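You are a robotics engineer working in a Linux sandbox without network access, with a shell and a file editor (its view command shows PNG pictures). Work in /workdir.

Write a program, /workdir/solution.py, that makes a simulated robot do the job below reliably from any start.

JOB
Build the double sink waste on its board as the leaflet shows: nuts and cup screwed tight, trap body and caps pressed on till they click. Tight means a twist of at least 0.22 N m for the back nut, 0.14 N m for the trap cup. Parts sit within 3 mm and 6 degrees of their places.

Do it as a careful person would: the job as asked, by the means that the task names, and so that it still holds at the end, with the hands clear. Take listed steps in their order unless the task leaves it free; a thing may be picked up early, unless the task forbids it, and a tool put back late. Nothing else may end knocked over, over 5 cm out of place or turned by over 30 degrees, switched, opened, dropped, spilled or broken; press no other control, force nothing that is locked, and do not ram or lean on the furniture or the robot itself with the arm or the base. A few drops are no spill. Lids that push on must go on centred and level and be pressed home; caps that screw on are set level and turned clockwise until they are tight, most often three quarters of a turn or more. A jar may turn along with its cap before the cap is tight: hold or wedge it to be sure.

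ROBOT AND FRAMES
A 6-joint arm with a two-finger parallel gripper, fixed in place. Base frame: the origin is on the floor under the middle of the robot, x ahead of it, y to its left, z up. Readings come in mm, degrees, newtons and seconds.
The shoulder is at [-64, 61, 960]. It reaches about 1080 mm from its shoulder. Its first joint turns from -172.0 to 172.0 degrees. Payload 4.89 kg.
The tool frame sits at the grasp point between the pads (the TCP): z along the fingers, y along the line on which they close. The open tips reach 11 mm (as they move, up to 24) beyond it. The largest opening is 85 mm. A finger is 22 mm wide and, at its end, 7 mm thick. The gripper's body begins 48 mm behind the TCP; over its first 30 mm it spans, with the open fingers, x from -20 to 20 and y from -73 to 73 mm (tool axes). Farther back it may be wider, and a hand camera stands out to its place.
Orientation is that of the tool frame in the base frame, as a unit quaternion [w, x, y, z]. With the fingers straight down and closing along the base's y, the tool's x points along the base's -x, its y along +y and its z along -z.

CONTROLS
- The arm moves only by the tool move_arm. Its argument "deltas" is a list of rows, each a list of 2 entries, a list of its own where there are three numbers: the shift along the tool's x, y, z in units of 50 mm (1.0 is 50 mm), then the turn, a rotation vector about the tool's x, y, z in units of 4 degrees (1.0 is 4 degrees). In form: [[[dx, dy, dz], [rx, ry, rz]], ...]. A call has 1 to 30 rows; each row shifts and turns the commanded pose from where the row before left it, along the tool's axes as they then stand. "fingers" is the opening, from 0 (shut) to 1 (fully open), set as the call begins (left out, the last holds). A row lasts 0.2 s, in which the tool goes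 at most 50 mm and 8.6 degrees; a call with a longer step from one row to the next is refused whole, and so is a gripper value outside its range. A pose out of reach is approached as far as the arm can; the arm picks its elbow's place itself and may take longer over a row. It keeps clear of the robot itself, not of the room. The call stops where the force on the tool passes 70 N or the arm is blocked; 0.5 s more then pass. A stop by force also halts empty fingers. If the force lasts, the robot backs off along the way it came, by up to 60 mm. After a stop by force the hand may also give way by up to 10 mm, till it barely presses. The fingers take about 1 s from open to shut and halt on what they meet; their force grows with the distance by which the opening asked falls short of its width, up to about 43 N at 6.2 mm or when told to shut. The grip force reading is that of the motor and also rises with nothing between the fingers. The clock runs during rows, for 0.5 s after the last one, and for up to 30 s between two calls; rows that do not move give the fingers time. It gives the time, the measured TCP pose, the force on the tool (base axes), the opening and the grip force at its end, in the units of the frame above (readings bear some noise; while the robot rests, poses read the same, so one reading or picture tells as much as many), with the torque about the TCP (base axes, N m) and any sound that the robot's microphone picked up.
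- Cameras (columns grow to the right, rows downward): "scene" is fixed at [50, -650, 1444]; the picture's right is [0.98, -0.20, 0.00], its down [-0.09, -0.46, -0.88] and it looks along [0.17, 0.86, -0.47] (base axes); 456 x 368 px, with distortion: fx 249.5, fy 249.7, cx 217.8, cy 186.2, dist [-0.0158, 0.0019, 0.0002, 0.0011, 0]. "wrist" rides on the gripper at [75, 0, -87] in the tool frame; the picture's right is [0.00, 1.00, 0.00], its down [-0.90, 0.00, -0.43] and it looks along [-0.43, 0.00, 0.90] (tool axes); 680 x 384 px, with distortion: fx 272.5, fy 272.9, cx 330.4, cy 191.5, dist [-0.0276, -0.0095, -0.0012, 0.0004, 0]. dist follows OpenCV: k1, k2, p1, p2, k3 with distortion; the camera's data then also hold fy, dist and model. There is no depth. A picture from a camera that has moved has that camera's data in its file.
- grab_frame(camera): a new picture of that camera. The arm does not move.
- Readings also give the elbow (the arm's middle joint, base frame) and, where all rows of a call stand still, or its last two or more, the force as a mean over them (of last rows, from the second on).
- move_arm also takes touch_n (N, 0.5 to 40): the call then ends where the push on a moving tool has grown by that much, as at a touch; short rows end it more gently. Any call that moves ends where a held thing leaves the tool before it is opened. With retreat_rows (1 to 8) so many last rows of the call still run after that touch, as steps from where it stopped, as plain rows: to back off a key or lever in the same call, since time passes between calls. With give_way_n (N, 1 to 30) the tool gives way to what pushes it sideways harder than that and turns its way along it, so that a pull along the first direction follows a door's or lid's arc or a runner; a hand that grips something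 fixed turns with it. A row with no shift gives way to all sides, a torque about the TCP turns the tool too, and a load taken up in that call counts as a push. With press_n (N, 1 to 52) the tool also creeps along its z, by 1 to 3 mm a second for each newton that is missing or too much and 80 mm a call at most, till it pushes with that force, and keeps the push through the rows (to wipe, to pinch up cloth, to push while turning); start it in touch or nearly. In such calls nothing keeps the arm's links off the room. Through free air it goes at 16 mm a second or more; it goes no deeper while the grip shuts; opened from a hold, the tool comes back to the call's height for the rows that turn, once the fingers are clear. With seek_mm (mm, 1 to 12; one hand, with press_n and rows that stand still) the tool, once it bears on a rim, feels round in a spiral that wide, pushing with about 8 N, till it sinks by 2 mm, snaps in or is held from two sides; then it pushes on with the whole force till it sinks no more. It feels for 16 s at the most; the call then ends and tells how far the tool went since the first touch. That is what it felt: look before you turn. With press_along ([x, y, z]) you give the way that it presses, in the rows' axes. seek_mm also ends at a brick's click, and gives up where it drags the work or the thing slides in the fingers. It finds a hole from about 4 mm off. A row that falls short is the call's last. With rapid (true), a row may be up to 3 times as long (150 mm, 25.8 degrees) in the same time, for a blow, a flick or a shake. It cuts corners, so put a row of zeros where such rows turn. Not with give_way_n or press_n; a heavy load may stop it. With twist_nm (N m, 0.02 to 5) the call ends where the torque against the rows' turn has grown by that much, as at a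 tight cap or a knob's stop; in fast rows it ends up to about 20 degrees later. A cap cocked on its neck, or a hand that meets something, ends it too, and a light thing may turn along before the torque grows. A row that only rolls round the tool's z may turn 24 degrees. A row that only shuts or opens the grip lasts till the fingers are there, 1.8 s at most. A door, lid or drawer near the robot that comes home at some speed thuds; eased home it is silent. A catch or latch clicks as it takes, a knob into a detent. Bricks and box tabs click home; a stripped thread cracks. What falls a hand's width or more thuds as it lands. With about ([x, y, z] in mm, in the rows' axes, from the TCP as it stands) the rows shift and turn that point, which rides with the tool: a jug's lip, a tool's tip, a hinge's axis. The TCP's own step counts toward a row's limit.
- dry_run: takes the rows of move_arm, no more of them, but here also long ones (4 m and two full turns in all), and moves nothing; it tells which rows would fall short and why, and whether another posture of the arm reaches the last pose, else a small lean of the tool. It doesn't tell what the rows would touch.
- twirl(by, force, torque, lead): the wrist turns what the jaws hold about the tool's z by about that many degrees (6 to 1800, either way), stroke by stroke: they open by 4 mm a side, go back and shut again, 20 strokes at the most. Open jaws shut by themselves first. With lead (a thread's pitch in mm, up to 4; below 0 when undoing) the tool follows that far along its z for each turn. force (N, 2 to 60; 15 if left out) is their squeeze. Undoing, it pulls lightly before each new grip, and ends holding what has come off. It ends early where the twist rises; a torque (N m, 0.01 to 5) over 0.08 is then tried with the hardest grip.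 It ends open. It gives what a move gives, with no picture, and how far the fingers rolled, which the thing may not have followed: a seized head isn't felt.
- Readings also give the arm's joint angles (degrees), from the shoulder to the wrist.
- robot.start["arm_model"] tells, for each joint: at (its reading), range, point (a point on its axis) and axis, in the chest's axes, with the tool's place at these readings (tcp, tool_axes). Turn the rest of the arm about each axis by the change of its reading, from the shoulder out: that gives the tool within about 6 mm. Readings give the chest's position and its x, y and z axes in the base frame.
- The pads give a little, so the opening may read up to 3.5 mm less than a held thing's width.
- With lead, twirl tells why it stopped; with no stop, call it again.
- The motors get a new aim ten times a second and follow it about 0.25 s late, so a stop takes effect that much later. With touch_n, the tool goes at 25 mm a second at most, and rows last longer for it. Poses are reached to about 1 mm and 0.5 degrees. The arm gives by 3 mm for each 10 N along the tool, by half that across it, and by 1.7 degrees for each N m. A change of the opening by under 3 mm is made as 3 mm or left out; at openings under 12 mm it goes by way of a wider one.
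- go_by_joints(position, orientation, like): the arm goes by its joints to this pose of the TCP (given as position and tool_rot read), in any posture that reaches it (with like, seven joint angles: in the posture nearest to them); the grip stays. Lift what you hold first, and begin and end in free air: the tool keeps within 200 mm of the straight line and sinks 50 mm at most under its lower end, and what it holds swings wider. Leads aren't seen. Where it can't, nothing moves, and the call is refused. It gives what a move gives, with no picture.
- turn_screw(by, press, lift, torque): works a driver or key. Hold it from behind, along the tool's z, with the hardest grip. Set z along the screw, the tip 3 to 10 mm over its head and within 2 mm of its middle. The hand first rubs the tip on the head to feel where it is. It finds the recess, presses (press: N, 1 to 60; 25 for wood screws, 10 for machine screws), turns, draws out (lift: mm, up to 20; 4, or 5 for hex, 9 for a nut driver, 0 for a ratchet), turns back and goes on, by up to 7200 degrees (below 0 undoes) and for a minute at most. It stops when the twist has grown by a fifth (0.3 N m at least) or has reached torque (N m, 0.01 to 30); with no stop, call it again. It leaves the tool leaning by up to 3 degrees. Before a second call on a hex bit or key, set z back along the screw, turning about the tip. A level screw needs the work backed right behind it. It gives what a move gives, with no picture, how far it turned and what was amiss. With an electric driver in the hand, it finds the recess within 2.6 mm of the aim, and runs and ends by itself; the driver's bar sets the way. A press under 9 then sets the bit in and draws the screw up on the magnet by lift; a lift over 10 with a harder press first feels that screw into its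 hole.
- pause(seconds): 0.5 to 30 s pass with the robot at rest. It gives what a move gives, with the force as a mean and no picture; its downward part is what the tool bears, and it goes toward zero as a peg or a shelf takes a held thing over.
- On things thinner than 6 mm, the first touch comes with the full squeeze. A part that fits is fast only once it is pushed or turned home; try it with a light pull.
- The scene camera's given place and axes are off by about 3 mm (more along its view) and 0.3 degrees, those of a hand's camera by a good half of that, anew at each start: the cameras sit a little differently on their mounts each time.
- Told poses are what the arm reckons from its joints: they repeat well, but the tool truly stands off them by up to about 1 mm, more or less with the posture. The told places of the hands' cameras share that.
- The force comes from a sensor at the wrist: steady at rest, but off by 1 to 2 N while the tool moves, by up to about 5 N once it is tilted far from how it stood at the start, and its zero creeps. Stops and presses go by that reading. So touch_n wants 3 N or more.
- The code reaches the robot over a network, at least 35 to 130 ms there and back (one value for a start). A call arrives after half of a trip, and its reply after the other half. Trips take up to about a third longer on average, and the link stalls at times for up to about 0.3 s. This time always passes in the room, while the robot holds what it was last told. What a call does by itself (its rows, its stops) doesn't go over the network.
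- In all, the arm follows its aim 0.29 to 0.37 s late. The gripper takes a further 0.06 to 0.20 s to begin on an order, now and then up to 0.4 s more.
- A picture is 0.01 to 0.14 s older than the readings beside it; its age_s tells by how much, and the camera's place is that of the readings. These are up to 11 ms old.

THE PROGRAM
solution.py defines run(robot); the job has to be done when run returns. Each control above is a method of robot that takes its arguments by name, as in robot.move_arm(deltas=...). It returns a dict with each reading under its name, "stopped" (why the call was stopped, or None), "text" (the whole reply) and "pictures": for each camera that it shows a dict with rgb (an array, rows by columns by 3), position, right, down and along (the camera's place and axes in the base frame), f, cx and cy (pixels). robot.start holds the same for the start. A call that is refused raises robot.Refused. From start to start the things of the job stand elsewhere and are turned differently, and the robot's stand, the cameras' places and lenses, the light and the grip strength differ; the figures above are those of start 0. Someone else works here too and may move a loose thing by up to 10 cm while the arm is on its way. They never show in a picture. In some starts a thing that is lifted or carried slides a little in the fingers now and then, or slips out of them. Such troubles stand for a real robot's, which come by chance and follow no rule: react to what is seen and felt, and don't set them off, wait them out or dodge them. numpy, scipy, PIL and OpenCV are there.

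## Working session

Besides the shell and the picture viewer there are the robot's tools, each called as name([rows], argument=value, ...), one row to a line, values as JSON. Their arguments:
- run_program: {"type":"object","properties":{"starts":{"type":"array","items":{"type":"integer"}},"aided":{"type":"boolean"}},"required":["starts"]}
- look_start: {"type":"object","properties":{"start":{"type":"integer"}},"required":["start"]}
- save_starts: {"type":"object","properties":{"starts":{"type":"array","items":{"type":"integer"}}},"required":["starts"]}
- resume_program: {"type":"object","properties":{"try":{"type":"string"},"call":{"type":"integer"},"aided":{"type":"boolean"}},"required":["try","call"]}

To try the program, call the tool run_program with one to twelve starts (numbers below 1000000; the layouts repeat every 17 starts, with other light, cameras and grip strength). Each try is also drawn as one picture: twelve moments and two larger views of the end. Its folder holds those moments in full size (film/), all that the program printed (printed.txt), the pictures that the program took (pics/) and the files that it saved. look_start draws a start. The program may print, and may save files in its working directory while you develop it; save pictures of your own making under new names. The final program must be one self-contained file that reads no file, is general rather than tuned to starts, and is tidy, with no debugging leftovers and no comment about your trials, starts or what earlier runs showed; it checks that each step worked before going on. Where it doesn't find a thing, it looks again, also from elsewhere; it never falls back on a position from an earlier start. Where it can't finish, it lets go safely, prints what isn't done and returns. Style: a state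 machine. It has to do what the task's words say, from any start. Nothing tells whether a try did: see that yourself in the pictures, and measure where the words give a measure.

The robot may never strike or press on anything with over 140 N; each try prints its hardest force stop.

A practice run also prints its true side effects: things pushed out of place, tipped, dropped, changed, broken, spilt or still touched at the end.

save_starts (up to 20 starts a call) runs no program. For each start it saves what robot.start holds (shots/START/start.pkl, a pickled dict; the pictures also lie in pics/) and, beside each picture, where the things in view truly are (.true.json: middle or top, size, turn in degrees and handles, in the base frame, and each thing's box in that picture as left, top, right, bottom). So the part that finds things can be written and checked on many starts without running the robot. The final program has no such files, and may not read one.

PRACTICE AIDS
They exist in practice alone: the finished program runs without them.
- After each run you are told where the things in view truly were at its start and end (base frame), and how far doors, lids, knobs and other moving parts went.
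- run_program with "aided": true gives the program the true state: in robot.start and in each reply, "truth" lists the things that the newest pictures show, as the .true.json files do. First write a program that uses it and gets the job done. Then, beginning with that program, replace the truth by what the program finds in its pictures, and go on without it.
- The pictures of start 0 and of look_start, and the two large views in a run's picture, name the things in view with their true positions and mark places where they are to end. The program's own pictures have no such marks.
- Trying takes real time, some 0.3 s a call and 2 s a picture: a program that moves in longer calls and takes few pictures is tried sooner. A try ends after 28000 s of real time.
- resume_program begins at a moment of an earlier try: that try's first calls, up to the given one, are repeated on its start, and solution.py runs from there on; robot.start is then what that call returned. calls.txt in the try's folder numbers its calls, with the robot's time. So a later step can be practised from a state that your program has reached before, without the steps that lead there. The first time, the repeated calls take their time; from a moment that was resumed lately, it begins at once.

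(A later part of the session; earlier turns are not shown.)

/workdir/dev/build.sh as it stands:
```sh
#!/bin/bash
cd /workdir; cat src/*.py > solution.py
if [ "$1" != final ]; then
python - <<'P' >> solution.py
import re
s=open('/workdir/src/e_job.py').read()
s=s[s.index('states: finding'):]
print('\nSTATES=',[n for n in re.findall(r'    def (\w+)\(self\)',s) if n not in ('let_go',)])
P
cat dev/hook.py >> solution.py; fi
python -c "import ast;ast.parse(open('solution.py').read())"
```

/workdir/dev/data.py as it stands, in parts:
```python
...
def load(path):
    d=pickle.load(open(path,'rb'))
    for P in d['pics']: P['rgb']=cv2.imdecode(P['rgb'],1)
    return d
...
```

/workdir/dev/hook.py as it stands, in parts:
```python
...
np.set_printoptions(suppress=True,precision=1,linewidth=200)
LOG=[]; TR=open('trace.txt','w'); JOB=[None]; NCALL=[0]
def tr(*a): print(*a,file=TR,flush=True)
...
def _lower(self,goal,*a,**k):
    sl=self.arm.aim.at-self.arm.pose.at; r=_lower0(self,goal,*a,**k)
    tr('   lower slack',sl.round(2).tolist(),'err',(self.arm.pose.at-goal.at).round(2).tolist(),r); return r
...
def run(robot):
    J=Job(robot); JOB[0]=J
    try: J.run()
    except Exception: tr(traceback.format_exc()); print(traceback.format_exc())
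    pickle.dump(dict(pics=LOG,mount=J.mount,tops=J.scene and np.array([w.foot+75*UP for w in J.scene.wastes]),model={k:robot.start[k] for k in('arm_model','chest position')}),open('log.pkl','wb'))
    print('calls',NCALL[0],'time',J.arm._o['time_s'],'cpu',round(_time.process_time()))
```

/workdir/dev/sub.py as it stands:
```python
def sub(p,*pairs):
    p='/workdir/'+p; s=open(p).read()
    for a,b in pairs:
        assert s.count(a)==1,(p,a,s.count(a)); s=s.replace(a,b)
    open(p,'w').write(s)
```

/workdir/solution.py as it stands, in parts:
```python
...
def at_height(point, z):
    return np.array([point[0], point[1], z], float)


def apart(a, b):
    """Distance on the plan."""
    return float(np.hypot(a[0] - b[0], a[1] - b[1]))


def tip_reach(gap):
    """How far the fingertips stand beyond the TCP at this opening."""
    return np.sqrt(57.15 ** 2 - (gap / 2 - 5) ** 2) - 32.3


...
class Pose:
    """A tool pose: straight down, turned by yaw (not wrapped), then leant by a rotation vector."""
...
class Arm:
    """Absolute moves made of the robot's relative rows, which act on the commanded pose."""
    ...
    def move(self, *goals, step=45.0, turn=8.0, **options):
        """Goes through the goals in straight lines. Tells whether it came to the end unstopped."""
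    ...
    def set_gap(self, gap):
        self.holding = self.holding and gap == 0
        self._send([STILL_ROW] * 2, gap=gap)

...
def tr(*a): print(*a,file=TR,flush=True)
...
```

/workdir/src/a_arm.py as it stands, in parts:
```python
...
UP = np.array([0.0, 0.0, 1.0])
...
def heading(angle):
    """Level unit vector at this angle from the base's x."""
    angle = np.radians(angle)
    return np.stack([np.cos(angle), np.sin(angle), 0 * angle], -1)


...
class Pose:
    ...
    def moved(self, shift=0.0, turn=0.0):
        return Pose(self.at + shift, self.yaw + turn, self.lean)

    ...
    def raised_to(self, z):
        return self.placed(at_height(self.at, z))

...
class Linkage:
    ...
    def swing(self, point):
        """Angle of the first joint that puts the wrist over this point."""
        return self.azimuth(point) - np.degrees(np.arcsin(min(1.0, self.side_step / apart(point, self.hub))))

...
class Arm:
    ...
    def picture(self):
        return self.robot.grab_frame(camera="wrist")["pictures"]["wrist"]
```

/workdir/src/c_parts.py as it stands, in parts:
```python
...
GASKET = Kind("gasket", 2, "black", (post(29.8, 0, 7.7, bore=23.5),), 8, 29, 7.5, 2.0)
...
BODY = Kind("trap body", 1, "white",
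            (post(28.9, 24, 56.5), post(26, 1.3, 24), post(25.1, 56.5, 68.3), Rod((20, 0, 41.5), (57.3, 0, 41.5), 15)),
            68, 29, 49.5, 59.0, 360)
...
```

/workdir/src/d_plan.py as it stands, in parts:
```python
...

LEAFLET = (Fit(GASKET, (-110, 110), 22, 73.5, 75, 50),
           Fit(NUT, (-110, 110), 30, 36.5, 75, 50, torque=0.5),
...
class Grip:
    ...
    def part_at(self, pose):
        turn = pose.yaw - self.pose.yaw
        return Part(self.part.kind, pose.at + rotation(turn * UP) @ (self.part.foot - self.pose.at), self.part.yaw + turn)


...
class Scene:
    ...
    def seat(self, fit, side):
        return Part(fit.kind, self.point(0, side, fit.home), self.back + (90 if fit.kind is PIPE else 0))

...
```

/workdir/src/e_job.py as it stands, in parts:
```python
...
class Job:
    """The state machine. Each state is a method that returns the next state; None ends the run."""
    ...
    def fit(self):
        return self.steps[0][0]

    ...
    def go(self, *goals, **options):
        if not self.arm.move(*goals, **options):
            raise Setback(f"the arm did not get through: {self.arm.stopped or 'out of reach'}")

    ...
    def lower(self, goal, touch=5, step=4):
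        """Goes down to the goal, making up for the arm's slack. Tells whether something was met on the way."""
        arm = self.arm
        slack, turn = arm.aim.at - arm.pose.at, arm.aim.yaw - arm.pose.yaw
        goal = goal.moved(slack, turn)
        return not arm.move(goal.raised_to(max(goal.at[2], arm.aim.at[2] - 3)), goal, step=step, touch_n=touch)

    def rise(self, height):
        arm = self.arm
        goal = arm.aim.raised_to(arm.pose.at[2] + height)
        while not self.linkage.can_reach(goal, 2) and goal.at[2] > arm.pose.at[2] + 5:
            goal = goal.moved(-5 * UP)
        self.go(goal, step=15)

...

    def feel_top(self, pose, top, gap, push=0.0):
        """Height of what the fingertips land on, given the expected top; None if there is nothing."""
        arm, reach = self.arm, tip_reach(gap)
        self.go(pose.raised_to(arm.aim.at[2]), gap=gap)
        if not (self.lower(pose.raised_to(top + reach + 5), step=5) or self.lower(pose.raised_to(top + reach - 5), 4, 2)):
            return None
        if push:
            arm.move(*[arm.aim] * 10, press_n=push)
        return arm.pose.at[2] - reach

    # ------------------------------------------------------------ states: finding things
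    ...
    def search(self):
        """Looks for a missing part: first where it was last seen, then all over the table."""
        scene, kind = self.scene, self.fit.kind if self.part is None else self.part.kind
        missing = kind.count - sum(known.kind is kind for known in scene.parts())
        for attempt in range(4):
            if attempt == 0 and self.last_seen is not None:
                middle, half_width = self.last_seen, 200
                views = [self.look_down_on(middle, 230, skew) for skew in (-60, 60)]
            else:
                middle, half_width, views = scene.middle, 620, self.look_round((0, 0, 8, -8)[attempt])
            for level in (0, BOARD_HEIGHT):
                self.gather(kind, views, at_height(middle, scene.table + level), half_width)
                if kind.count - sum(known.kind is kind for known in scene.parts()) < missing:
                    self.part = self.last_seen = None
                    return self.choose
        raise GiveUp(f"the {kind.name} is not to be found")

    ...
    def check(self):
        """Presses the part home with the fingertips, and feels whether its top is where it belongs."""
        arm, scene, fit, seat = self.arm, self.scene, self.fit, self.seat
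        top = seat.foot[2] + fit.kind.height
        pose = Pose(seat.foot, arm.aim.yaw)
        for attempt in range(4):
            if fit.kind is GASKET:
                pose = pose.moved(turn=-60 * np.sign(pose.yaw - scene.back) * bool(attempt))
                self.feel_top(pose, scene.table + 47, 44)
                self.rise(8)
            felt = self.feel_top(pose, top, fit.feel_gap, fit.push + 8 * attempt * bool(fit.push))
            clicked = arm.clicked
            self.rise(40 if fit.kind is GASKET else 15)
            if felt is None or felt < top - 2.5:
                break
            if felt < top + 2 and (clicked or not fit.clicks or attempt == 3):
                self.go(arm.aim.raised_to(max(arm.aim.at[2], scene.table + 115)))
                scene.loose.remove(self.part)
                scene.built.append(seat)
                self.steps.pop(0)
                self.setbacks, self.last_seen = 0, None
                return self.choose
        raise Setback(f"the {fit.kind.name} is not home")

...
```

```bash
cd /workdir; cut -c1-170 runs/025_start19/trace.txt | sed -n '/^== put_on gasket/,/^== recover/p' | grep -v "n1 \|lower slack" | tail -75; grep "lower slack.*False" runs/025_start19/trace.txt; grep "body" runs/025_start19/trace.txt | head
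```

```text
== put_on gasket [554.1 -62.6 719.9]
  78  150.8 n3  [554.6, -37.3, 842.0] y-2.9 l0.1 F [ 0.   0.1 -1. ] Mz 0.01 g 8.2   
  79  153.5 n10 [662.1, 215.0, 841.4] y-2.9 l0.1 F [-0.1 -0.4 -0.6] Mz 0.02 g 8.2   
  80  154.7 n2  [662.4, 214.8, 832.0] y-2.9 l0.1 F [-0.1 -0.2 -0.1] Mz 0.02 g 8.2   
  81  156.5 n5  [662.1, 213.7, 820.7] y-2.9 l0.1 F [ 0.1  0.4 -0.6] Mz 0.03 g 8.2 {'touch_n': 5}  
  82  158.1 n2  [662.1, 213.7, 820.6] y-2.9 l0.1 F [ 0.1  0.  -0.4] Mz 0.02 g 16.4 {'gap': 16.5}  
  83  159.2 n2  [662.0, 213.8, 838.4] y-2.9 l0.2 F [ 0.2  0.1 -0.8] Mz 0.03 g 16.4   
== check gasket [554.1 -62.6 719.9]
  85  163.7 n10 [661.6, 189.1, 793.7] y-2.9 l0.3 F [ 0.   0.5 -0.4] Mz 0.03 g 44.5 {'touch_n': 5}  
  86  165.7 n6  [661.6, 189.5, 787.9] y-2.9 l0.4 F [0.6 1.2 0.1] Mz 0.02 g 44.5 {'touch_n': 4} row 6: TOUCH 
   -> feel_top 765.64 
  89  170.1 n5  [660.7, 189.4, 775.8] y-2.9 l0.1 F [-0.2  0.5 -0.3] Mz 0.02 g 50.3 {'touch_n': 5}  
  90  171.9 n6  [661.5, 189.3, 771.2] y-2.9 l0.1 F [ 0.4  0.  -0.4] Mz 0.02 g 50.3 {'touch_n': 4} row 6: TOUCH 
   -> feel_top 749.96 
  91  173.3 n3  [661.4, 189.3, 810.4] y-2.9 l0.1 F [ 0.7  0.  -0.9] Mz 0.01 g 50.3   
== choose gasket [554.1 -62.6 719.9]
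== pick gasket [554.  629.8 719.9]
  93  178.7 n11 [533.3, 644.9, 835.2] y52.3 l0.1 F [ 0.2 -0.8 -0.4] Mz 0.01 g 21.1 {'gap': 21.0}  
  94  179.8 n2  [533.6, 645.2, 775.1] y52.5 l0.2 F [-0.1  0.1 -0.8] Mz 0.02 g 21.1   
  95 PIC 26 [553.0, 630.0, 724.0] z[720.0, 728.0] tilt 0 yaw -88.0 | [660.0, 190.0, 746.0] z[742.0, 750.0] tilt 0 yaw -113.0
   fit gasket [553.8 630.5 719.9] yaw -0.0 share 1.00
   -> locate 0.79 [553.8 630.5 719.9]
  97  182.6 n4  [533.9, 645.8, 747.4] y52.1 l0.2 F [ 0.6  0.7 -0.4] Mz 0.01 g 21.1 {'touch_n': 6.0}  
  98 PIC 27 [553.0, 630.0, 724.0] z[720.0, 728.0] tilt 0 yaw -88.0 | [660.0, 190.0, 746.0] z[742.0, 750.0] tilt 0 yaw -113.0
   fit gasket [553.8 630.6 719.9] yaw -0.0 share 0.84
   -> locate 0.07 [553.8 630.6 719.9]
  99  184.6 n2  [534.0, 645.8, 747.3] y52.1 l0.2 F [ 0.5  0.1 -0.5] Mz 0.01 g 8.6 {'gap': 0}  
 100  185.8 n2  [533.6, 645.8, 772.3] y52.1 l0.2 F [ 0.2  0.2 -0.7] Mz 0.01 g 8.6   
== put_on gasket [553.8 630.6 719.9]
 101  187.2 n3  [534.1, 645.5, 842.0] y52.1 l0.2 F [ 0.1 -0.5 -0.7] Mz 0.03 g 8.6   
 102  189.8 n9  [640.9, 424.1, 841.5] y52.1 l0.1 F [ 0.4  0.1 -0.3] Mz 0.01 g 8.6   
 103  191.0 n2  [641.2, 424.2, 832.0] y52.1 l0.3 F [ 0.1 -0.2 -0.5] Mz 0.02 g 8.6   
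 104  192.7 n5  [641.1, 425.1, 820.7] y52.1 l0.3 F [0.  0.1 0. ] Mz 0.03 g 8.6 {'touch_n': 5}  
 105  194.1 n2  [641.1, 425.1, 820.7] y52.1 l0.3 F [ 0.2  0.  -0.2] Mz 0.02 g 16.4 {'gap': 16.5}  
 106  195.3 n2  [640.8, 425.2, 838.3] y52.1 l0.3 F [ 0.6 -0.2 -0.6] Mz 0.01 g 16.4   
== check gasket [553.8 630.6 719.9]
 108  199.7 n10 [661.7, 409.6, 795.6] y52.1 l0.4 F [ 0.6 -2.5  2. ] Mz 0.0 g 44.9 {'touch_n': 5}  
 109  201.2 n7  [661.2, 409.0, 793.8] y52.1 l0.4 F [ 1.5 -1.   0.8] Mz 0.03 g 44.9 {'touch_n': 4} row 5: TOUCH 
   -> feel_top 771.54 
 112  204.9 n6  [661.5, 409.7, 791.5] y52.1 l0.4 F [ 0.2 -0.4 -0.4] Mz 0.02 g 50.3 {'touch_n': 5} row 5: TOUCH 
   -> feel_top 770.26 
 113  206.3 n3  [661.4, 409.7, 832.1] y52.1 l0.3 F [-0.1 -0.5 -0.7] Mz 0.0 g 50.3   
 114  208.7 n8  [661.1, 409.7, 831.9] y-8.0 l0.3 F [ 0.8 -0.3 -0.8] Mz 0.02 g 44.5 {'gap': 44}  
 115  211.2 n8  [661.6, 410.1, 797.2] y-7.9 l0.2 F [ 0.1 -0.5  0.1] Mz 0.02 g 44.5 {'touch_n': 5} row 8: TOUCH 
   -> feel_top 774.94 
 118  215.5 n7  [661.2, 408.4, 794.4] y-7.9 l0.1 F [ 0.9 -2.1  0.3] Mz 0.04 g 50.7 {'touch_n': 5} row 5: TOUCH 
   -> feel_top 773.16 
 119  216.9 n3  [660.9, 409.4, 834.1] y-7.9 l0.3 F [ 0.1  0.1 -0.8] Mz 0.0 g 50.3   
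 120  219.3 n8  [660.9, 409.5, 834.2] y52.0 l0.4 F [ 0.3 -0.1 -1. ] Mz 0.01 g 44.5 {'gap': 44}  
 121  221.9 n9  [661.0, 409.2, 794.8] y52.0 l0.4 F [ 0.1 -0.1 -0.4] Mz 0.01 g 44.5 {'touch_n': 5}  
 122  223.3 n6  [661.0, 409.2, 793.3] y52.6 l0.4 F [ 0.2 -0.1  0.8] Mz 0.02 g 44.5 {'touch_n': 4} row 4: TOUCH 
   -> feel_top 771.04 
 125  227.5 n6  [660.6, 409.2, 791.1] y51.7 l0.1 F [ 0.   0.  -0.1] Mz 0.02 g 50.7 {'touch_n': 5} row 5: TOUCH 
   -> feel_top 769.86 
 126  228.9 n3  [660.7, 409.5, 830.8] y51.7 l0.1 F [ 0.4  0.2 -0.5] Mz 0.01 g 50.3   
 127  231.3 n8  [660.7, 409.6, 831.0] y-7.9 l0.3 F [ 0.1 -0.4 -0.6] Mz 0.0 g 44.5 {'gap': 44}  
 128  233.9 n8  [661.8, 409.7, 797.2] y-7.9 l0.3 F [-0.3 -0.5  0.3] Mz 0.02 g 44.5 {'touch_n': 5} row 8: TOUCH 
   -> feel_top 774.94 
 131  238.1 n7  [660.7, 409.7, 795.1] y-8.1 l0.3 F [-0.1 -1.   0. ] Mz 0.01 g 50.3 {'touch_n': 5} row 5: TOUCH 
   -> feel_top 773.86 
 132  239.5 n3  [660.7, 409.6, 834.8] y-8.1 l0.2 F [-0.1 -0.3 -0.5] Mz 0.0 g 50.3   
!! Setback the gasket is not home
== recover gasket [553.8 630.6 719.9]
   lower slack [-0.17, 0.34, 0.1] err [0.01, 0.48, -0.06] False
   lower slack [-0.21, 0.16, -0.62] err [0.06, -0.3, -0.23] False
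   lower slack [-0.55, 0.44, 0.68] err [-0.21, 0.25, 0.25] False
   lower slack [-0.2, -0.23, -0.0] err [-0.05, -0.81, 0.2] False
   lower slack [0.23, -0.22, -0.03] err [0.31, -0.42, -0.48] False
   lower slack [-0.25, 0.1, -0.19] err [-0.59, -0.12, -0.35] False
   lower slack [0.39, -0.05, 0.2] err [-0.09, -0.04, 0.65] False
   lower slack [0.03, 0.43, 0.24] err [-0.14, 0.36, -0.1] False
   lower slack [0.11, 0.34, 0.58] err [0.66, 0.08, 1.42] False
   lower slack [0.11, 0.02, 0.11] err [-0.04, -0.32, 0.62] False
   fit trap body [742.9 642.4 719.9] yaw -31.1 share 0.96
== pick trap body [742.9 642.4 719.9]
   fit trap body [743.4 642.9 719.9] yaw -31.0 share 1.00
   fit trap body [743.4 642.8 719.9] yaw -30.9 share 0.96
== set_aside trap body [743.3 642.8 719.9]
== choose trap body [676.4 614.9 719.9]
```

```bash
cd /workdir; for r in 009 010; do sed -n '/^def ring/,/^def nut\|^def run/p' runs/${r}_*/solution.py | cut -c1-220 | head -22; cut -c1-210 runs/${r}_*/printed.txt | sed 's/ e \[[^]]*\] \[[^]]*\]//; s/{.mean force[^}]*\]}//' | head -22; done
```

```text
def ring(a,name,c,W,ro,push):
    c=np.array(c,float); off=np.array([0,ro-3.5])
    a.go([*(c+off),780],DOWN,fingers=20/85,quiet=True); a.go([*(c+off),748],step=10,touch_n=5,quiet=True); tell(a,name,c)
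    a.still(2,fingers=0.0); g=a.o['finger_gap']; off=np.array([0,ro-g/2])
    a.go([*(c+off),835],quiet=True); a.go([*(W+off),835]); tell(a,name,W)
    a.go([*(W+off),822],step=2,touch_n=4); tell(a,name,W)
    a.still(2,fingers=16/85); tell(a,name,W)
    a.go([*(W+off),840],quiet=True); a.go([*W,840],fingers=push/85,quiet=True); 
    a.go([*W,760],step=4,touch_n=8); tell(a,name,W)
    a.go([*W,840],quiet=True)
def nut(a,c,W):
   TRUE gasket [553.0, -62.0, 724.0] [58.0, 58.0, 8.0] tilt 0 yaw -94.0 [720.0, 728.0]
still {'fingers': 0.0} | t 7.5 p [553.2, -35.6, 747.7] F [-0.3, -0.4, -0.1] M [0.06, -0.05, 0.03] g 8.6 32.7 
go [660.  213.7 835. ] | t 10.8 p [658.9, 214.7, 834.7] F [-0.2, -0.3, -0.3] M [0.03, -0.04, 0.03] g 8.6 33.0 
   TRUE gasket [659.0, 189.0, 812.0] [58.0, 58.0, 8.0] tilt 0 yaw -94.0 [807.0, 816.0]
go [660.  213.7 822. ] | t 13.2 p [660.9, 213.4, 822.4] F [-0.3, 0.1, 0.0] M [-0.04, -0.05, 0.03] g 8.6 33.0 
   TRUE gasket [661.0, 188.0, 799.0] [58.0, 58.0, 8.0] tilt 0 yaw -94.0 [795.0, 803.0]
still {'fingers': 0.19} | t 14.7 p [660.9, 213.4, 822.4] F [0.0, 0.0, 0.0] M [-0.02, -0.03, 0.03] g 16.4 0.1 
   TRUE gasket [661.0, 191.0, 763.0] [58.0, 58.0, 8.0] tilt 16 yaw -93.0 [748.0, 779.0]
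STOP: stopped in row 16: the force on the tool changed by as much as was asked; the commanded pose now lies on the row's line, as far along as the tool got
go [660. 189. 760.] | t 21.1 p [660.8, 188.0, 790.9] F [0.9, -0.7, 1.1] M [-0.12, -0.02, 0.03] g 49.5 1.2 
   TRUE gasket [661.0, 190.0, 763.0] [58.0, 58.0, 8.0] tilt 16 yaw -94.0 [750.0, 777.0]
go [553. 630. 840.] | t 25.4 p [554.2, 630.1, 839.1] F [-0.3, 0.6, -0.3] M [-0.08, -0.04, 0.03] g 49.1 0.1 
   TRUE gasket [553.0, 630.0, 724.0] [58.0, 58.0, 8.0] tilt 0 yaw -88.0 [720.0, 728.0]
still {'fingers': 0.0} | t 30.3 p [553.3, 655.5, 749.0] F [-0.1, 0.1, -0.5] M [-0.02, -0.02, 0.03] g 8.6 33.2 
go [659.6 433.7 835. ] | t 33.5 p [660.1, 434.5, 835.8] F [0.0, 0.3, -0.5] M [-0.06, -0.02, 0.01] g 8.6 32.7 
   TRUE gasket [659.0, 409.0, 811.0] [58.0, 58.0, 8.0] tilt 0 yaw -88.0 [807.0, 815.0]
go [659.6 433.7 822. ] | t 35.8 p [660.1, 434.2, 822.3] F [0.0, 0.0, 0.1] M [0.0, -0.01, 0.03] g 8.6 32.5 
   TRUE gasket [659.0, 409.0, 797.0] [58.0, 58.0, 8.0] tilt 0 yaw -88.0 [793.0, 802.0]
still {'fingers': 0.19} | t 37.2 p [660.0, 434.2, 822.3] F [-0.1, 0.2, -0.2] M [-0.03, -0.04, 0.03] g 16.4 0.0 
   TRUE gasket [660.0, 412.0, 764.0] [58.0, 58.0, 8.0] tilt 20 yaw -86.0 [749.0, 778.0]
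STOP: stopped in row 16: the force on the tool changed by as much as was asked; the commanded pose now lies on the row's line, as far along as the tool got
go [659.6 409.  760. ] | t 43.8 p [660.7, 408.2, 782.8] F [0.8, -1.5, -5.8] M [-0.11, -0.03, 0.07] g 49.5 3.7 
def ring(a,name,c,W,ro,push):
    c=np.array(c,float); off=np.array([0,ro-3.5])
    a.go([*(c+off),780],DOWN,fingers=20/85,quiet=True); a.go([*(c+off),748],step=10,touch_n=5,quiet=True); tell(a,name,c)
    a.still(2,fingers=0.0); g=a.o['finger_gap']; off=np.array([0,ro-g/2])
    a.go([*(c+off),835],quiet=True); a.go([*(W+off),835]); tell(a,name,W)
    a.go([*(W+off),822],step=2,touch_n=4); tell(a,name,W)
    a.still(2,fingers=16/85); tell(a,name,W)
    a.go([*(W+off),840],quiet=True); a.go([*W,840],fingers=push/85,quiet=True); 
    a.go([*W,760],step=4,touch_n=8); tell(a,name,W)
    a.go([*W,840],quiet=True)
def nut(a,c,W):
def ringA(a,name,c,W,ro,w):
    c=np.array(c,float)
    a.go([*c,790],DOWN,fingers=(2*ro+12)/85,quiet=True); fine(a,[*c,721.5+tip(w)]); tell(a,name,c)
    a.still(3,fingers=w/85)
    a.go([*c,835],quiet=True); a.go([*W,835],quiet=True); 
    fine(a,[*W,798.5+tip(w)]); tell(a,name,W)
    a.still(3,fingers=(2*ro+3)/85); tell(a,name,W)
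    a.go([*W,840],quiet=True)
def run(robot):
go [552.7 -61.7 745.7] | t 6.7 p [553.5, -61.2, 746.0] F [-0.3, 0.4, 0.1] M [-0.05, -0.06, 0.01] g 70.6 0.1 
   TRUE gasket [553.0, -62.0, 724.0] [58.0, 58.0, 8.0] tilt 0 yaw -94.0 [720.0, 728.0]
still {'fingers': 0.35} | t 8.8 p [553.7, -59.9, 751.2] F [-1.9, 4.6, 14.2] M [0.36, 0.05, 0.0] g 31.6 4.0 
go [660.  189.1 822.5] | t 15.4 p [659.9, 188.9, 823.0] F [0.0, 0.0, -0.2] M [-0.01, -0.02, 0.03] g 30.4 0.1 
   TRUE gasket [553.0, -62.0, 724.0] [58.0, 58.0, 8.0] tilt 0 yaw -93.0 [720.0, 728.0]
still {'fingers': 0.72} | t 17.5 p [659.8, 188.9, 823.0] F [-0.1, 0.2, 0.1] M [-0.05, -0.04, 0.02] g 61.2 0.1 
   TRUE gasket [553.0, -62.0, 724.0] [58.0, 58.0, 8.0] tilt 0 yaw -93.0 [720.0, 728.0]
go [552.9 629.8 745.6] | t 27.7 p [553.1, 630.0, 745.2] F [0.1, 0.4, 0.2] M [-0.06, 0.02, 0.03] g 70.6 0.0 
   TRUE gasket [553.0, 630.0, 724.0] [58.0, 58.0, 8.0] tilt 0 yaw -88.0 [720.0, 728.0]
still {'fingers': 0.35} | t 30.0 p [553.0, 629.7, 747.2] F [-0.6, 0.2, 3.9] M [-0.12, 0.04, 0.0] g 32.0 9.6 
go [659.3 409.4 823.1] | t 36.1 p [659.3, 409.5, 822.9] F [-0.2, 0.3, -0.3] M [-0.06, -0.04, 0.02] g 32.0 9.1 
   TRUE gasket [659.0, 410.0, 800.0] [58.0, 58.0, 8.0] tilt 0 yaw -89.0 [795.0, 804.0]
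still {'fingers': 0.72} | t 38.0 p [659.4, 409.4, 822.8] F [-0.4, 0.3, -0.2] M [-0.05, -0.06, 0.01] g 61.6 0.1 
   TRUE gasket [660.0, 408.0, 764.0] [58.0, 58.0, 8.0] tilt 19 yaw -86.0 [750.0, 778.0]
go [572.   92.8 745.8] | t 45.8 p [571.6, 92.4, 745.9] F [0.2, -0.2, -0.2] M [0.01, 0.0, 0.03] g 61.6 0.1 
   TRUE seal ring [572.0, 93.0, 724.0] [51.0, 51.0, 8.0] tilt 0 yaw -67.0 [720.0, 728.0]
still {'fingers': 0.32} | t 47.7 p [571.7, 92.6, 746.0] F [0.1, 0.0, 0.3] M [-0.02, -0.02, 0.02] g 50.7 33.0 
go [659.9 189.1 823.1] | t 55.7 p [660.2, 189.1, 823.1] F [0.1, 0.1, -0.2] M [-0.03, 0.01, 0.02] g 50.7 32.9 
   TRUE seal ring [661.0, 189.0, 801.0] [51.0, 51.0, 8.0] tilt 0 yaw -67.0 [797.0, 805.0]
still {'fingers': 0.64} | t 57.4 p [660.2, 190.2, 823.2] F [-0.2, 0.2, -0.4] M [-0.03, -0.03, 0.03] g 53.8 0.0 
   TRUE seal ring [660.0, 190.0, 771.0] [51.0, 51.0, 8.0] tilt 0 yaw -62.0 [767.0, 775.0]
go [569.2 547.  746.4] | t 67.0 p [569.2, 546.7, 746.5] F [-0.5, 0.2, 0.1] M [-0.04, -0.08, 0.03] g 63.2 0.0 
```

```bash
cd /workdir; cat > dev/exp_head.py <<'E'

def boot(robot,run):
    d=pickle.load(open(f'/workdir/runs/{run}/log.pkl','rb')) if 0 else pickle.loads(MODEL)
    for k,v in d.items(): robot.start.setdefault(k,v)
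    return Arm(robot)
def tell(a,name,near):
    o=a.robot.grab_frame(camera='wrist'); c=[t for t in o['truth'] if t['name']==name]
    if not c: tr('   TRUE none'); return None
    t=min(c,key=lambda t:apart(t['centre'],near)); tr('   TRUE',name,t['centre'],'tilt',t['tilt'],'yaw',t['yaw'],t['foot_top_z'],t.get('size'),'ff',o.get('finger_force')); return t
E
cat > dev/exp.sh <<'E'
#!/bin/bash
# usage: exp.sh RUN script.py
cd /workdir; dev/build.sh; python - <<P >> solution.py
import pickle
print('MODEL=',repr(pickle.dumps(pickle.load(open('/workdir/runs/$1/log.pkl','rb'))['model'])))
P
cat dev/exp_head.py $2 >> solution.py
E
chmod +x dev/exp.sh; cat > /tmp/e1.py <<'E'
def run(robot):
    a=boot(robot,''); W=np.array([660.9,409.6,0]); G=np.array([553.8,630.5,0]); T=720
    def P(p,z,yaw=20): return Pose(at_height(p,z),yaw)
    a.move(P(a.pose.at,850)); a.move(P(G,850),gap=72)
    for w in (55,53):
        a.move(P(G,780),gap=72); t=tell(a,'gasket',G); G=np.array(t['centre'])+[0.8,0,0]
        a.move(P(G,T+2+tip_reach(w)),step=5,touch_n=5); a.set_gap(w); tell(a,'gasket',G)
        a.move(P(G,840),step=15); a.move(P(W,840),step=30); tell(a,'gasket',W)
        a.move(P(W,T+77+tip_reach(w)),step=5); tell(a,'gasket',W)
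        a.move(P(W,T+20+tip_reach(w)),step=3,touch_n=4); tell(a,'gasket',W)
        if w==55:
            a.move(P(W,840),step=10); tell(a,'gasket',W); a.move(P(G,840),step=30); a.move(P(G,760),step=30); a.move(P(G,T+2+tip_reach(w)),step=5,touch_n=5); a.set_gap(72)
    a.set_gap(66); tell(a,'gasket',W)
    a.move(P(W,840))
E
dev/exp.sh 025_start19 /tmp/e1.py; sed -n 90,94p runs/025_start19/calls.txt | cut -c1-150
```

```text
90 171.9 s move_arm
91 173.3 s move_arm
92 174.2 s move_arm
93 178.7 s move_arm
94 179.8 s move_arm
```

resume_program(try="025_start19", call=92, aided=true)

```text
start 19: the program ran to its end; ended at 225 s after 35 calls; force stops 0; side effects: none; picture: runs/026_start19/film.png
truly, at the start (base frame, mm): twin pipe middle [769.0, 387.0, 766.0], turned -85.0 degrees; gasket middle [553.0, 630.0, 724.0], turned -88.0 degrees; seal ring middle [569.0, 547.0, 724.0], turned -173.0 degrees; gasket middle [553.0, -62.0, 724.0], turned -94.0 degrees; seal ring middle [572.0, 93.0, 724.0], turned -67.0 degrees; dip tube middle [786.0, -50.0, 743.0], turned 33.0 degrees; back nut middle [512.0, 464.0, 727.0], turned 163.0 degrees; blanking cap middle [560.0, 312.0, 729.0], turned 20.0 degrees; back nut middle [531.0, 211.0, 727.0], turned -86.0 degrees; blanking cap middle [533.0, 385.0, 729.0], turned -99.0 degrees; trap body middle [754.0, 635.0, 754.0], turned -121.0 degrees; trap cup middle [669.0, -79.0, 744.0], turned -149.0 degrees
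truly, at the end (base frame, mm): twin pipe middle [769.0, 387.0, 766.0], turned -85.0 degrees; gasket middle [552.0, 628.0, 724.0], turned -89.0 degrees; seal ring middle [569.0, 547.0, 724.0], turned -173.0 degrees; gasket middle [660.0, 190.0, 746.0], turned -113.0 degrees; seal ring middle [572.0, 93.0, 724.0], turned -67.0 degrees; back nut middle [512.0, 464.0, 727.0], turned 163.0 degrees; blanking cap middle [560.0, 312.0, 729.0], turned 20.0 degrees; back nut middle [531.0, 211.0, 727.0], turned -86.0 degrees; blanking cap middle [533.0, 385.0, 729.0], turned -99.0 degrees; trap body middle [688.0, 607.0, 754.0], turned -120.0 degrees; trap cup middle [669.0, -79.0, 744.0], turned -149.0 degrees; leaflet middle [924.0, 213.0, 853.0], turned -89.0 degrees
```

```bash
cd /workdir; cut -c1-170 $(ls -d runs/* | tail -1)/trace.txt
```

```text
   1  175.6 n3  [661.5, 189.3, 849.6] y20.1 l0.3 F [ 0.2  0.1 -0.7] Mz 0.01 g 50.3   
   2  178.6 n11 [553.0, 630.6, 850.8] y20.0 l0.3 F [ 0.4  0.3 -0.6] Mz 0.01 g 72.5 {'gap': 72}  
   3  179.8 n2  [553.2, 630.6, 780.2] y20.0 l0.3 F [-0.1 -0.1 -0.3] Mz 0.02 g 72.5 {'gap': 72}  
   TRUE gasket [553.0, 630.0, 724.0] tilt 0 yaw -88.0 [720.0, 728.0] [58.0, 58.0, 8.0] ff None
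   4  182.3 n8  [553.5, 630.1, 742.3] y20.0 l0.2 F [ 0.1  0.  -0.4] Mz 0.03 g 72.5 {'touch_n': 5}  
   5  184.1 n2  [553.5, 630.1, 742.4] y20.0 l0.2 F [ 0.   0.2 -0.1] Mz 0.03 g 56.2 {'gap': 55}  
   TRUE gasket [553.0, 630.0, 724.0] tilt 0 yaw -88.0 [720.0, 728.0] [58.0, 58.0, 8.0] ff None
   6  186.4 n7  [553.2, 629.7, 840.5] y20.0 l0.2 F [ 0.1 -0.4 -0.6] Mz 0.03 g 55.4   
   7  189.1 n9  [660.9, 409.0, 840.4] y20.0 l0.2 F [ 0.2  0.  -0.5] Mz 0.02 g 55.4   
   TRUE gasket [660.0, 190.0, 746.0] tilt 0 yaw -113.0 [742.0, 750.0] [58.0, 58.0, 8.0] ff None
   8  191.0 n5  [660.9, 409.5, 816.9] y20.0 l0.2 F [ 0.3 -0.3  0.1] Mz 0.03 g 55.4   
   TRUE gasket [660.0, 190.0, 746.0] tilt 0 yaw -113.0 [742.0, 750.0] [58.0, 58.0, 8.0] ff None
   9  195.9 n19 [660.8, 409.7, 762.3] y20.0 l0.1 F [ 0.1 -0.2  0.5] Mz 0.03 g 55.4 {'touch_n': 4} row 19: TOUCH 
   TRUE gasket [660.0, 190.0, 746.0] tilt 0 yaw -113.0 [742.0, 750.0] [58.0, 58.0, 8.0] ff None
  10  198.4 n8  [660.4, 409.7, 840.2] y20.0 l0.2 F [ 0.1  0.  -0.6] Mz 0.02 g 55.4   
   TRUE gasket [660.0, 190.0, 746.0] tilt 0 yaw -113.0 [742.0, 750.0] [58.0, 58.0, 8.0] ff None
  11  201.1 n9  [553.0, 629.7, 839.7] y20.0 l0.1 F [ 0.4 -0.3 -0.5] Mz 0.02 g 55.4   
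  12  202.5 n3  [553.8, 629.9, 760.4] y20.0 l0.3 F [ 0.2 -0.2  0. ] Mz 0.04 g 55.4   
  13  204.2 n4  [553.9, 630.0, 748.2] y20.0 l0.1 F [0.5 0.3 0.8] Mz 0.03 g 55.4 {'touch_n': 5} row 4: TOUCH 
  14  205.6 n2  [554.0, 630.0, 748.2] y20.0 l0.1 F [0.5 0.1 0. ] Mz 0.03 g 72.5 {'gap': 72}  
  15  206.7 n1  [553.4, 629.7, 780.0] y20.0 l0.1 F [-0.3 -0.2 -0.9] Mz 0.01 g 72.5 {'gap': 72}  
   TRUE gasket [552.0, 629.0, 724.0] tilt 0 yaw -88.0 [720.0, 728.0] [58.0, 58.0, 8.0] ff None
  16  209.2 n8  [552.9, 629.3, 742.4] y20.0 l0.1 F [-0.3  0.  -0.1] Mz 0.03 g 72.5 {'touch_n': 5}  
  17  210.8 n2  [553.0, 629.2, 742.6] y20.0 l0.1 F [-0.1  0.   0.1] Mz 0.03 g 53.8 {'gap': 53}  
   TRUE gasket [552.0, 629.0, 724.0] tilt 0 yaw -89.0 [720.0, 728.0] [58.0, 58.0, 8.0] ff None
  18  213.1 n7  [553.0, 628.8, 839.5] y20.0 l0.2 F [ 0.3 -0.6 -0.9] Mz 0.0 g 53.0   
  19  215.6 n9  [661.2, 409.7, 838.7] y20.0 l0.2 F [-0.2 -0.3 -0.8] Mz 0.0 g 53.0   
   TRUE gasket [660.0, 190.0, 746.0] tilt 0 yaw -113.0 [742.0, 750.0] [58.0, 58.0, 8.0] ff None
  20  217.5 n5  [661.1, 409.7, 817.5] y20.0 l0.1 F [-0.2  0.2 -0.5] Mz 0.02 g 53.0   
   TRUE gasket [660.0, 190.0, 746.0] tilt 0 yaw -113.0 [742.0, 750.0] [58.0, 58.0, 8.0] ff None
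  21  222.3 n19 [661.0, 409.5, 762.8] y20.0 l0.1 F [0.  0.3 0.6] Mz 0.03 g 53.0 {'touch_n': 4} row 19: TOUCH 
   TRUE gasket [660.0, 190.0, 746.0] tilt 0 yaw -113.0 [742.0, 750.0] [58.0, 58.0, 8.0] ff None
  22  224.0 n2  [661.0, 409.5, 762.7] y20.0 l0.1 F [-0.1  0.  -0. ] Mz 0.03 g 66.3 {'gap': 66}  
   TRUE gasket [660.0, 190.0, 746.0] tilt 0 yaw -113.0 [742.0, 750.0] [58.0, 58.0, 8.0] ff None
  23  225.3 n2  [661.0, 409.5, 839.8] y20.0 l0.1 F [ 0.1 -0.3 -0.7] Mz 0.03 g 66.3   
```

```bash
cd /workdir; cat > /tmp/e1.py <<'E'
def run(robot):
    a=boot(robot,''); W=np.array([661.2,409.5,0]); T=720
    def P(z,yaw): return Pose(at_height(W,z),yaw)
    tell(a,'gasket',W)
    for yaw in (52,-38,7):
        a.move(P(830,yaw),gap=42); tell(a,'gasket',W)
        a.move(P(T+44+tip_reach(42),yaw),step=4,touch_n=3); tell(a,'gasket',W)
        a.move(*[a.aim]*12,press_n=6,gap=51); t=tell(a,'gasket',W)
        a.move(P(830,yaw))
        if t['centre'][2]<748: break
    a.picture(); pickle.dump(dict(pics=LOG),open('log.pkl','wb'))
E
dev/exp.sh 025_start19 /tmp/e1.py
```

```text
(no output)
```

resume_program(try="025_start19", call=106, aided=true)

```text
start 19: the program ran to its end; ended at 216 s after 16 calls; force stops 0; side effects: none; picture: runs/027_start19/film.png
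truly, at the start (base frame, mm): twin pipe middle [769.0, 387.0, 766.0], turned -85.0 degrees; gasket middle [553.0, 630.0, 724.0], turned -88.0 degrees; seal ring middle [569.0, 547.0, 724.0], turned -173.0 degrees; gasket middle [553.0, -62.0, 724.0], turned -94.0 degrees; seal ring middle [572.0, 93.0, 724.0], turned -67.0 degrees; dip tube middle [786.0, -50.0, 743.0], turned 33.0 degrees; back nut middle [512.0, 464.0, 727.0], turned 163.0 degrees; blanking cap middle [560.0, 312.0, 729.0], turned 20.0 degrees; back nut middle [531.0, 211.0, 727.0], turned -86.0 degrees; blanking cap middle [533.0, 385.0, 729.0], turned -99.0 degrees; trap body middle [754.0, 635.0, 754.0], turned -121.0 degrees; trap cup middle [669.0, -79.0, 744.0], turned -149.0 degrees
truly, at the end (base frame, mm): twin pipe middle [769.0, 387.0, 766.0], turned -85.0 degrees; gasket middle [660.0, 410.0, 746.0], turned -88.0 degrees; seal ring middle [569.0, 547.0, 724.0], turned -173.0 degrees; gasket middle [660.0, 190.0, 746.0], turned -113.0 degrees; seal ring middle [572.0, 93.0, 724.0], turned -67.0 degrees; back nut middle [512.0, 464.0, 727.0], turned 163.0 degrees; blanking cap middle [560.0, 312.0, 729.0], turned 20.0 degrees; back nut middle [531.0, 211.0, 727.0], turned -86.0 degrees; blanking cap middle [533.0, 385.0, 729.0], turned -99.0 degrees; trap body middle [688.0, 607.0, 754.0], turned -120.0 degrees; trap cup middle [669.0, -79.0, 744.0], turned -149.0 degrees; leaflet middle [924.0, 213.0, 853.0], turned -89.0 degrees
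```

```bash
cd /workdir; cut -c1-170 $(ls -d runs/* | tail -1)/trace.txt
```

```text
   TRUE gasket [660.0, 412.0, 764.0] tilt 19 yaw -89.0 [751.0, 777.0] [58.0, 58.0, 8.0] ff None
   1  197.1 n1  [661.0, 409.5, 829.9] y52.1 l0.3 F [-0.1  0.1  0. ] Mz 0.03 g 42.5 {'gap': 42}  
   TRUE gasket [660.0, 412.0, 764.0] tilt 19 yaw -89.0 [751.0, 777.0] [58.0, 58.0, 8.0] ff None
   2  200.1 n11 [661.6, 408.7, 794.6] y52.1 l0.3 F [ 0.2  0.  -0.3] Mz 0.02 g 42.5 {'touch_n': 3} row 11: TOUCH 
   TRUE gasket [660.0, 411.0, 763.0] tilt 15 yaw -88.0 [749.0, 777.0] [58.0, 58.0, 8.0] ff None
   3  203.8 n12 [661.0, 408.6, 789.3] y52.1 l0.3 F [-1.3 -1.5  5.6] Mz 0.02 g 52.3 {'press_n': 6, 'gap': 51}  
   TRUE gasket [660.0, 410.0, 762.0] tilt 14 yaw -88.0 [749.0, 776.0] [58.0, 58.0, 8.0] ff None
   4  204.9 n1  [660.7, 409.5, 830.4] y52.1 l0.3 F [ 0.   0.3 -0.3] Mz 0.01 g 51.5   
   5  208.1 n12 [660.8, 409.6, 830.5] y-37.9 l0.2 F [ 0.3  0.4 -0.7] Mz 0.0 g 42.5 {'gap': 42}  
   TRUE gasket [660.0, 410.0, 762.0] tilt 13 yaw -89.0 [749.0, 775.0] [58.0, 58.0, 8.0] ff None
   6  211.0 n11 [661.8, 409.2, 794.6] y-37.8 l0.2 F [-0.3 -0.5 -0.8] Mz 0.03 g 42.5 {'touch_n': 3} row 11: TOUCH 
   TRUE gasket [660.0, 410.0, 762.0] tilt 11 yaw -88.0 [750.0, 773.0] [58.0, 58.0, 8.0] ff None
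   7  214.5 n12 [660.8, 409.7, 770.9] y-37.8 l0.2 F [-0.3 -0.3  2.4] Mz 0.03 g 51.9 {'press_n': 6, 'gap': 51}  
   TRUE gasket [660.0, 410.0, 746.0] tilt 0 yaw -88.0 [742.0, 750.0] [58.0, 58.0, 8.0] ff None
   8  215.8 n2  [660.8, 409.8, 828.1] y-37.8 l0.1 F [-0.1  0.  -0.7] Mz 0.01 g 51.5   
   9 PIC 0 
```

```bash
cd /workdir; python - <<'E'
import sys; sys.path.insert(0,'dev')
from sub import sub
sub('src/d_plan.py',("22, 73.5, 75, 50)","22, 73.5, 75, 42, push=7)"))
sub('src/e_job.py',('''    def feel_top(self, pose, top, gap, push=0.0):
        """Height of what the fingertips land on, given the expected top; None if there is nothing."""
        arm, reach = self.arm, tip_reach(gap)
        self.go(pose.raised_to(arm.aim.at[2]), gap=gap)
        if not (self.lower(pose.raised_to(top + reach + 5), step=5) or self.lower(pose.raised_to(top + reach - 5), 4, 2)):
            return None
        if push:
            arm.move(*[arm.aim] * 10, press_n=push)
        return arm.pose.at[2] - reach
''','''    def feel_top(self, pose, top, gap, push=0.0, spread=0.0):
        """Height of what the fingertips land on near this top, after a push and a spreading; None if there is nothing."""
        arm, pose = self.arm, pose.raised_to(top + tip_reach(gap))
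        self.go(pose.raised_to(arm.aim.at[2]), gap=gap)
        if not (self.lower(pose.moved(5 * UP), step=5) or self.lower(pose.moved(-5 * UP), 4, 2)):
            return None
        if push:
            arm.move(*[arm.aim] * (18 if spread else 10), press_n=push, gap=gap + spread)
        return arm.pose.at[2] - tip_reach(gap + spread)
'''),
('''        for attempt in range(4):
            if fit.kind is GASKET:
                pose = pose.moved(turn=-60 * np.sign(pose.yaw - scene.back) * bool(attempt))
                self.feel_top(pose, scene.table + 47, 44)
                self.rise(8)
            felt = self.feel_top(pose, top, fit.feel_gap, fit.push + 8 * attempt * bool(fit.push))
            clicked = arm.clicked
            self.rise(40 if fit.kind is GASKET else 15)
''','''        way = np.sign(self.linkage.swing(seat.foot) - pose.yaw) or 1
        for attempt, turn in enumerate((0, 60, 120, 30, 90, 150)):
            push = fit.push * (1 + 0.1 * attempt)
            if fit.kind is GASKET:
                felt = self.feel_top(pose.moved(turn=way * turn), scene.table + 47, fit.feel_gap, push, spread=9)
            else:
                felt = self.feel_top(pose.moved(turn=way * turn), top, fit.feel_gap, push)
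            clicked = arm.clicked
            self.rise(max(15, scene.table + 110 - arm.pose.at[2]))
'''),("attempt == 3","attempt >= 2"),("                self.go(arm.aim.raised_to(max(arm.aim.at[2], scene.table + 115)))\n",""))
sub('dev/hook.py',("    sl=self.arm.aim.at-self.arm.pose.at; r=","""    if self.arm.holding and AIDED[0]:
        self.arm.picture(); e=self.grip.part_at(self.arm.pose); T=[t for t in LOG[-1]['truth'] if t['name']==e.kind.name]
        if T:
            t=min(T,key=lambda t:apart(t['centre'],e.foot)); c=np.array(t['centre'],float); c[2]-=e.kind.height/2; y=t['yaw']+90*(e.kind is BODY)
            if e.kind is BODY: c-=14.5*heading(y)
            tr('   INHAND',e.kind.name,'tool xyz',(c-e.foot)@self.arm.axes,'tilt',t['tilt'],'yaw',round((y-e.yaw+90)%180-90,1) if e.kind.period else '')
    sl=self.arm.aim.at-self.arm.pose.at; r="""),("NCALL=[0]","NCALL=[0]; AIDED=[False]"),("    J=Job(robot); JOB[0]=J","    J=Job(robot); JOB[0]=J; AIDED[0]=bool(robot.start.get('truth'))"))
E
dev/build.sh
```

```text
(no output)
```

run_program(starts=[51,52,53,54], aided=true)

```text
start 51: the program ran to its end; ended at 698 s after 370 calls; force stops 0; side effects: none; picture: runs/028_start51/film.png
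truly, at the start (base frame, mm): twin pipe middle [774.0, 421.0, 766.0], turned 81.0 degrees; gasket middle [577.0, 579.0, 724.0], turned -27.0 degrees; seal ring middle [516.0, 422.0, 724.0], turned 39.0 degrees; gasket middle [548.0, 332.0, 724.0], turned -91.0 degrees; seal ring middle [528.0, 249.0, 724.0], turned -83.0 degrees; dip tube middle [745.0, 224.0, 743.0], turned -25.0 degrees; back nut middle [597.0, 719.0, 727.0], turned 105.0 degrees; blanking cap middle [572.0, 500.0, 729.0], turned 117.0 degrees; back nut middle [592.0, 93.0, 727.0], turned 155.0 degrees; blanking cap middle [672.0, 143.0, 729.0], turned -117.0 degrees; trap body middle [751.0, 634.0, 754.0], turned -166.0 degrees; trap cup middle [830.0, 121.0, 744.0], turned -150.0 degrees
truly, at the end (base frame, mm): twin pipe middle [661.0, 400.0, 821.0], turned 90.0 degrees; gasket middle [660.0, 510.0, 746.0], turned -27.0 degrees; gasket middle [660.0, 290.0, 746.0], turned -77.0 degrees; seal ring middle [660.0, 290.0, 771.0], turned -82.0 degrees; dip tube middle [727.0, 245.0, 743.0], turned -31.0 degrees; back nut middle [660.0, 510.0, 757.0], turned 97.0 degrees; blanking cap middle [661.0, 468.0, 855.0], turned 118.0 degrees; back nut middle [660.0, 290.0, 757.0], turned 148.0 degrees; blanking cap middle [661.0, 332.0, 855.0], turned -117.0 degrees; trap body middle [823.0, 264.0, 758.0], turned 18.0 degrees; trap cup middle [830.0, 121.0, 744.0], turned -150.0 degrees
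pick: the trap body is not where it was
search: the trap body is not to be found
not done: trap body
not done: dip tube
not done: trap cup
calls 370 time 697.6 cpu 88

start 52: the program ran to its end; ended at 351 s after 201 calls; force stops 0; side effects: none; picture: runs/028_start52/film.png
truly, at the start (base frame, mm): twin pipe middle [818.0, 317.0, 766.0], turned -84.0 degrees; gasket middle [705.0, 644.0, 724.0], turned -173.0 degrees; seal ring middle [568.0, 660.0, 724.0], turned 21.0 degrees; gasket middle [635.0, 87.0, 724.0], turned -167.0 degrees; seal ring middle [607.0, 176.0, 724.0], turned -151.0 degrees; dip tube middle [612.0, 249.0, 743.0], turned -147.0 degrees; back nut middle [686.0, 565.0, 727.0], turned -86.0 degrees; blanking cap middle [621.0, 426.0, 729.0], turned 112.0 degrees; back nut middle [774.0, 122.0, 727.0], turned -112.0 degrees; blanking cap middle [575.0, 535.0, 729.0], turned -18.0 degrees; trap body middle [818.0, 648.0, 754.0], turned 105.0 degrees; trap cup middle [831.0, 3.0, 744.0], turned 51.0 degrees
truly, at the end (base frame, mm): twin pipe middle [818.0, 317.0, 766.0], turned -84.0 degrees; gasket middle [711.0, 460.0, 763.0], turned 170.0 degrees; seal ring middle [568.0, 660.0, 724.0], turned 21.0 degrees; gasket middle [710.0, 240.0, 746.0], turned -159.0 degrees; seal ring middle [607.0, 176.0, 724.0], turned -151.0 degrees; dip tube middle [612.0, 249.0, 743.0], turned -147.0 degrees; back nut middle [686.0, 565.0, 727.0], turned -86.0 degrees; blanking cap middle [621.0, 426.0, 729.0], turned 112.0 degrees; back nut middle [774.0, 122.0, 727.0], turned -112.0 degrees; blanking cap middle [575.0, 535.0, 729.0], turned -18.0 degrees; trap body middle [890.0, 70.0, 754.0], turned 68.0 degrees;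 trap cup middle [831.0, 3.0, 744.0], turned 51.0 degrees
pick: the gasket is not where it was
check: the gasket is not home
search: the gasket is not to be found
not done: gasket
not done: back nut
not done: back nut
not done: seal ring
not done: seal ring
not done: twin pipe
not done: blanking cap
not done: blanking cap
not done: trap body
not done: dip tube
not done: trap cup
calls 201 time 350.5 cpu 50

start 53: the program ran to its end; ended at 796 s after 455 calls; force stops 0; side effects: none; picture: runs/028_start53/film.png
truly, at the start (base frame, mm): twin pipe middle [769.0, 387.0, 766.0], turned -85.0 degrees; gasket middle [553.0, 630.0, 724.0], turned -88.0 degrees; seal ring middle [569.0, 547.0, 724.0], turned -173.0 degrees; gasket middle [553.0, -62.0, 724.0], turned -94.0 degrees; seal ring middle [572.0, 93.0, 724.0], turned -67.0 degrees; dip tube middle [786.0, -50.0, 743.0], turned 33.0 degrees; back nut middle [512.0, 464.0, 727.0], turned 163.0 degrees; blanking cap middle [560.0, 312.0, 729.0], turned 20.0 degrees; back nut middle [531.0, 211.0, 727.0], turned -86.0 degrees; blanking cap middle [533.0, 385.0, 729.0], turned -99.0 degrees; trap body middle [754.0, 635.0, 754.0], turned -121.0 degrees; trap cup middle [669.0, -79.0, 744.0], turned -149.0 degrees
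truly, at the end (base frame, mm): twin pipe middle [660.0, 300.0, 821.0], turned -90.0 degrees; gasket middle [660.0, 190.0, 746.0], turned -101.0 degrees; back nut middle [660.0, 410.0, 757.0], turned 154.0 degrees; blanking cap middle [660.0, 232.0, 855.0], turned 20.0 degrees; back nut middle [660.0, 190.0, 757.0], turned -95.0 degrees; blanking cap middle [660.0, 368.0, 855.0], turned -100.0 degrees; trap body middle [674.0, 300.0, 880.0], turned -91.0 degrees; trap cup middle [660.0, 300.0, 927.0], turned -150.0 degrees; leaflet middle [924.0, 213.0, 853.0], turned -89.0 degrees
calls 455 time 795.7 cpu 65

start 54: the program ran to its end; ended at 317 s after 167 calls; force stops 0; side effects: none; picture: runs/028_start54/film.png
truly, at the start (base frame, mm): twin pipe middle [824.0, 246.0, 766.0], turned -85.0 degrees; gasket middle [588.0, 139.0, 724.0], turned -56.0 degrees; seal ring middle [722.0, 561.0, 724.0], turned 53.0 degrees; gasket middle [805.0, -23.0, 724.0], turned -10.0 degrees; seal ring middle [566.0, 43.0, 724.0], turned -22.0 degrees; dip tube middle [558.0, -56.0, 743.0], turned 33.0 degrees; back nut middle [612.0, 459.0, 727.0], turned -168.0 degrees; blanking cap middle [549.0, 292.0, 729.0], turned 142.0 degrees; back nut middle [790.0, -123.0, 727.0], turned -131.0 degrees; blanking cap middle [605.0, 217.0, 729.0], turned -21.0 degrees; trap body middle [854.0, 478.0, 754.0], turned 54.0 degrees; trap cup middle [666.0, -40.0, 744.0], turned 108.0 degrees
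truly, at the end (base frame, mm): twin pipe middle [824.0, 246.0, 766.0], turned -85.0 degrees; gasket middle [588.0, 139.0, 724.0], turned -56.0 degrees; seal ring middle [722.0, 561.0, 724.0], turned 53.0 degrees; gasket middle [805.0, -23.0, 724.0], turned -10.0 degrees; seal ring middle [566.0, 43.0, 724.0], turned -22.0 degrees; dip tube middle [558.0, -56.0, 743.0], turned 33.0 degrees; back nut middle [612.0, 459.0, 727.0], turned -168.0 degrees; blanking cap middle [549.0, 292.0, 729.0], turned 142.0 degrees; back nut middle [790.0, -123.0, 727.0], turned -131.0 degrees; blanking cap middle [605.0, 217.0, 729.0], turned -21.0 degrees; trap body middle [854.0, 478.0, 754.0], turned 54.0 degrees; trap cup middle [666.0, -40.0, 744.0], turned 108.0 degrees
find_board: the board is not to be seen
not done: gasket
not done: gasket
not done: back nut
not done: back nut
not done: seal ring
not done: seal ring
not done: twin pipe
not done: blanking cap
not done: blanking cap
not done: trap body
not done: dip tube
not done: trap cup
calls 167 time 316.5 cpu 25
```

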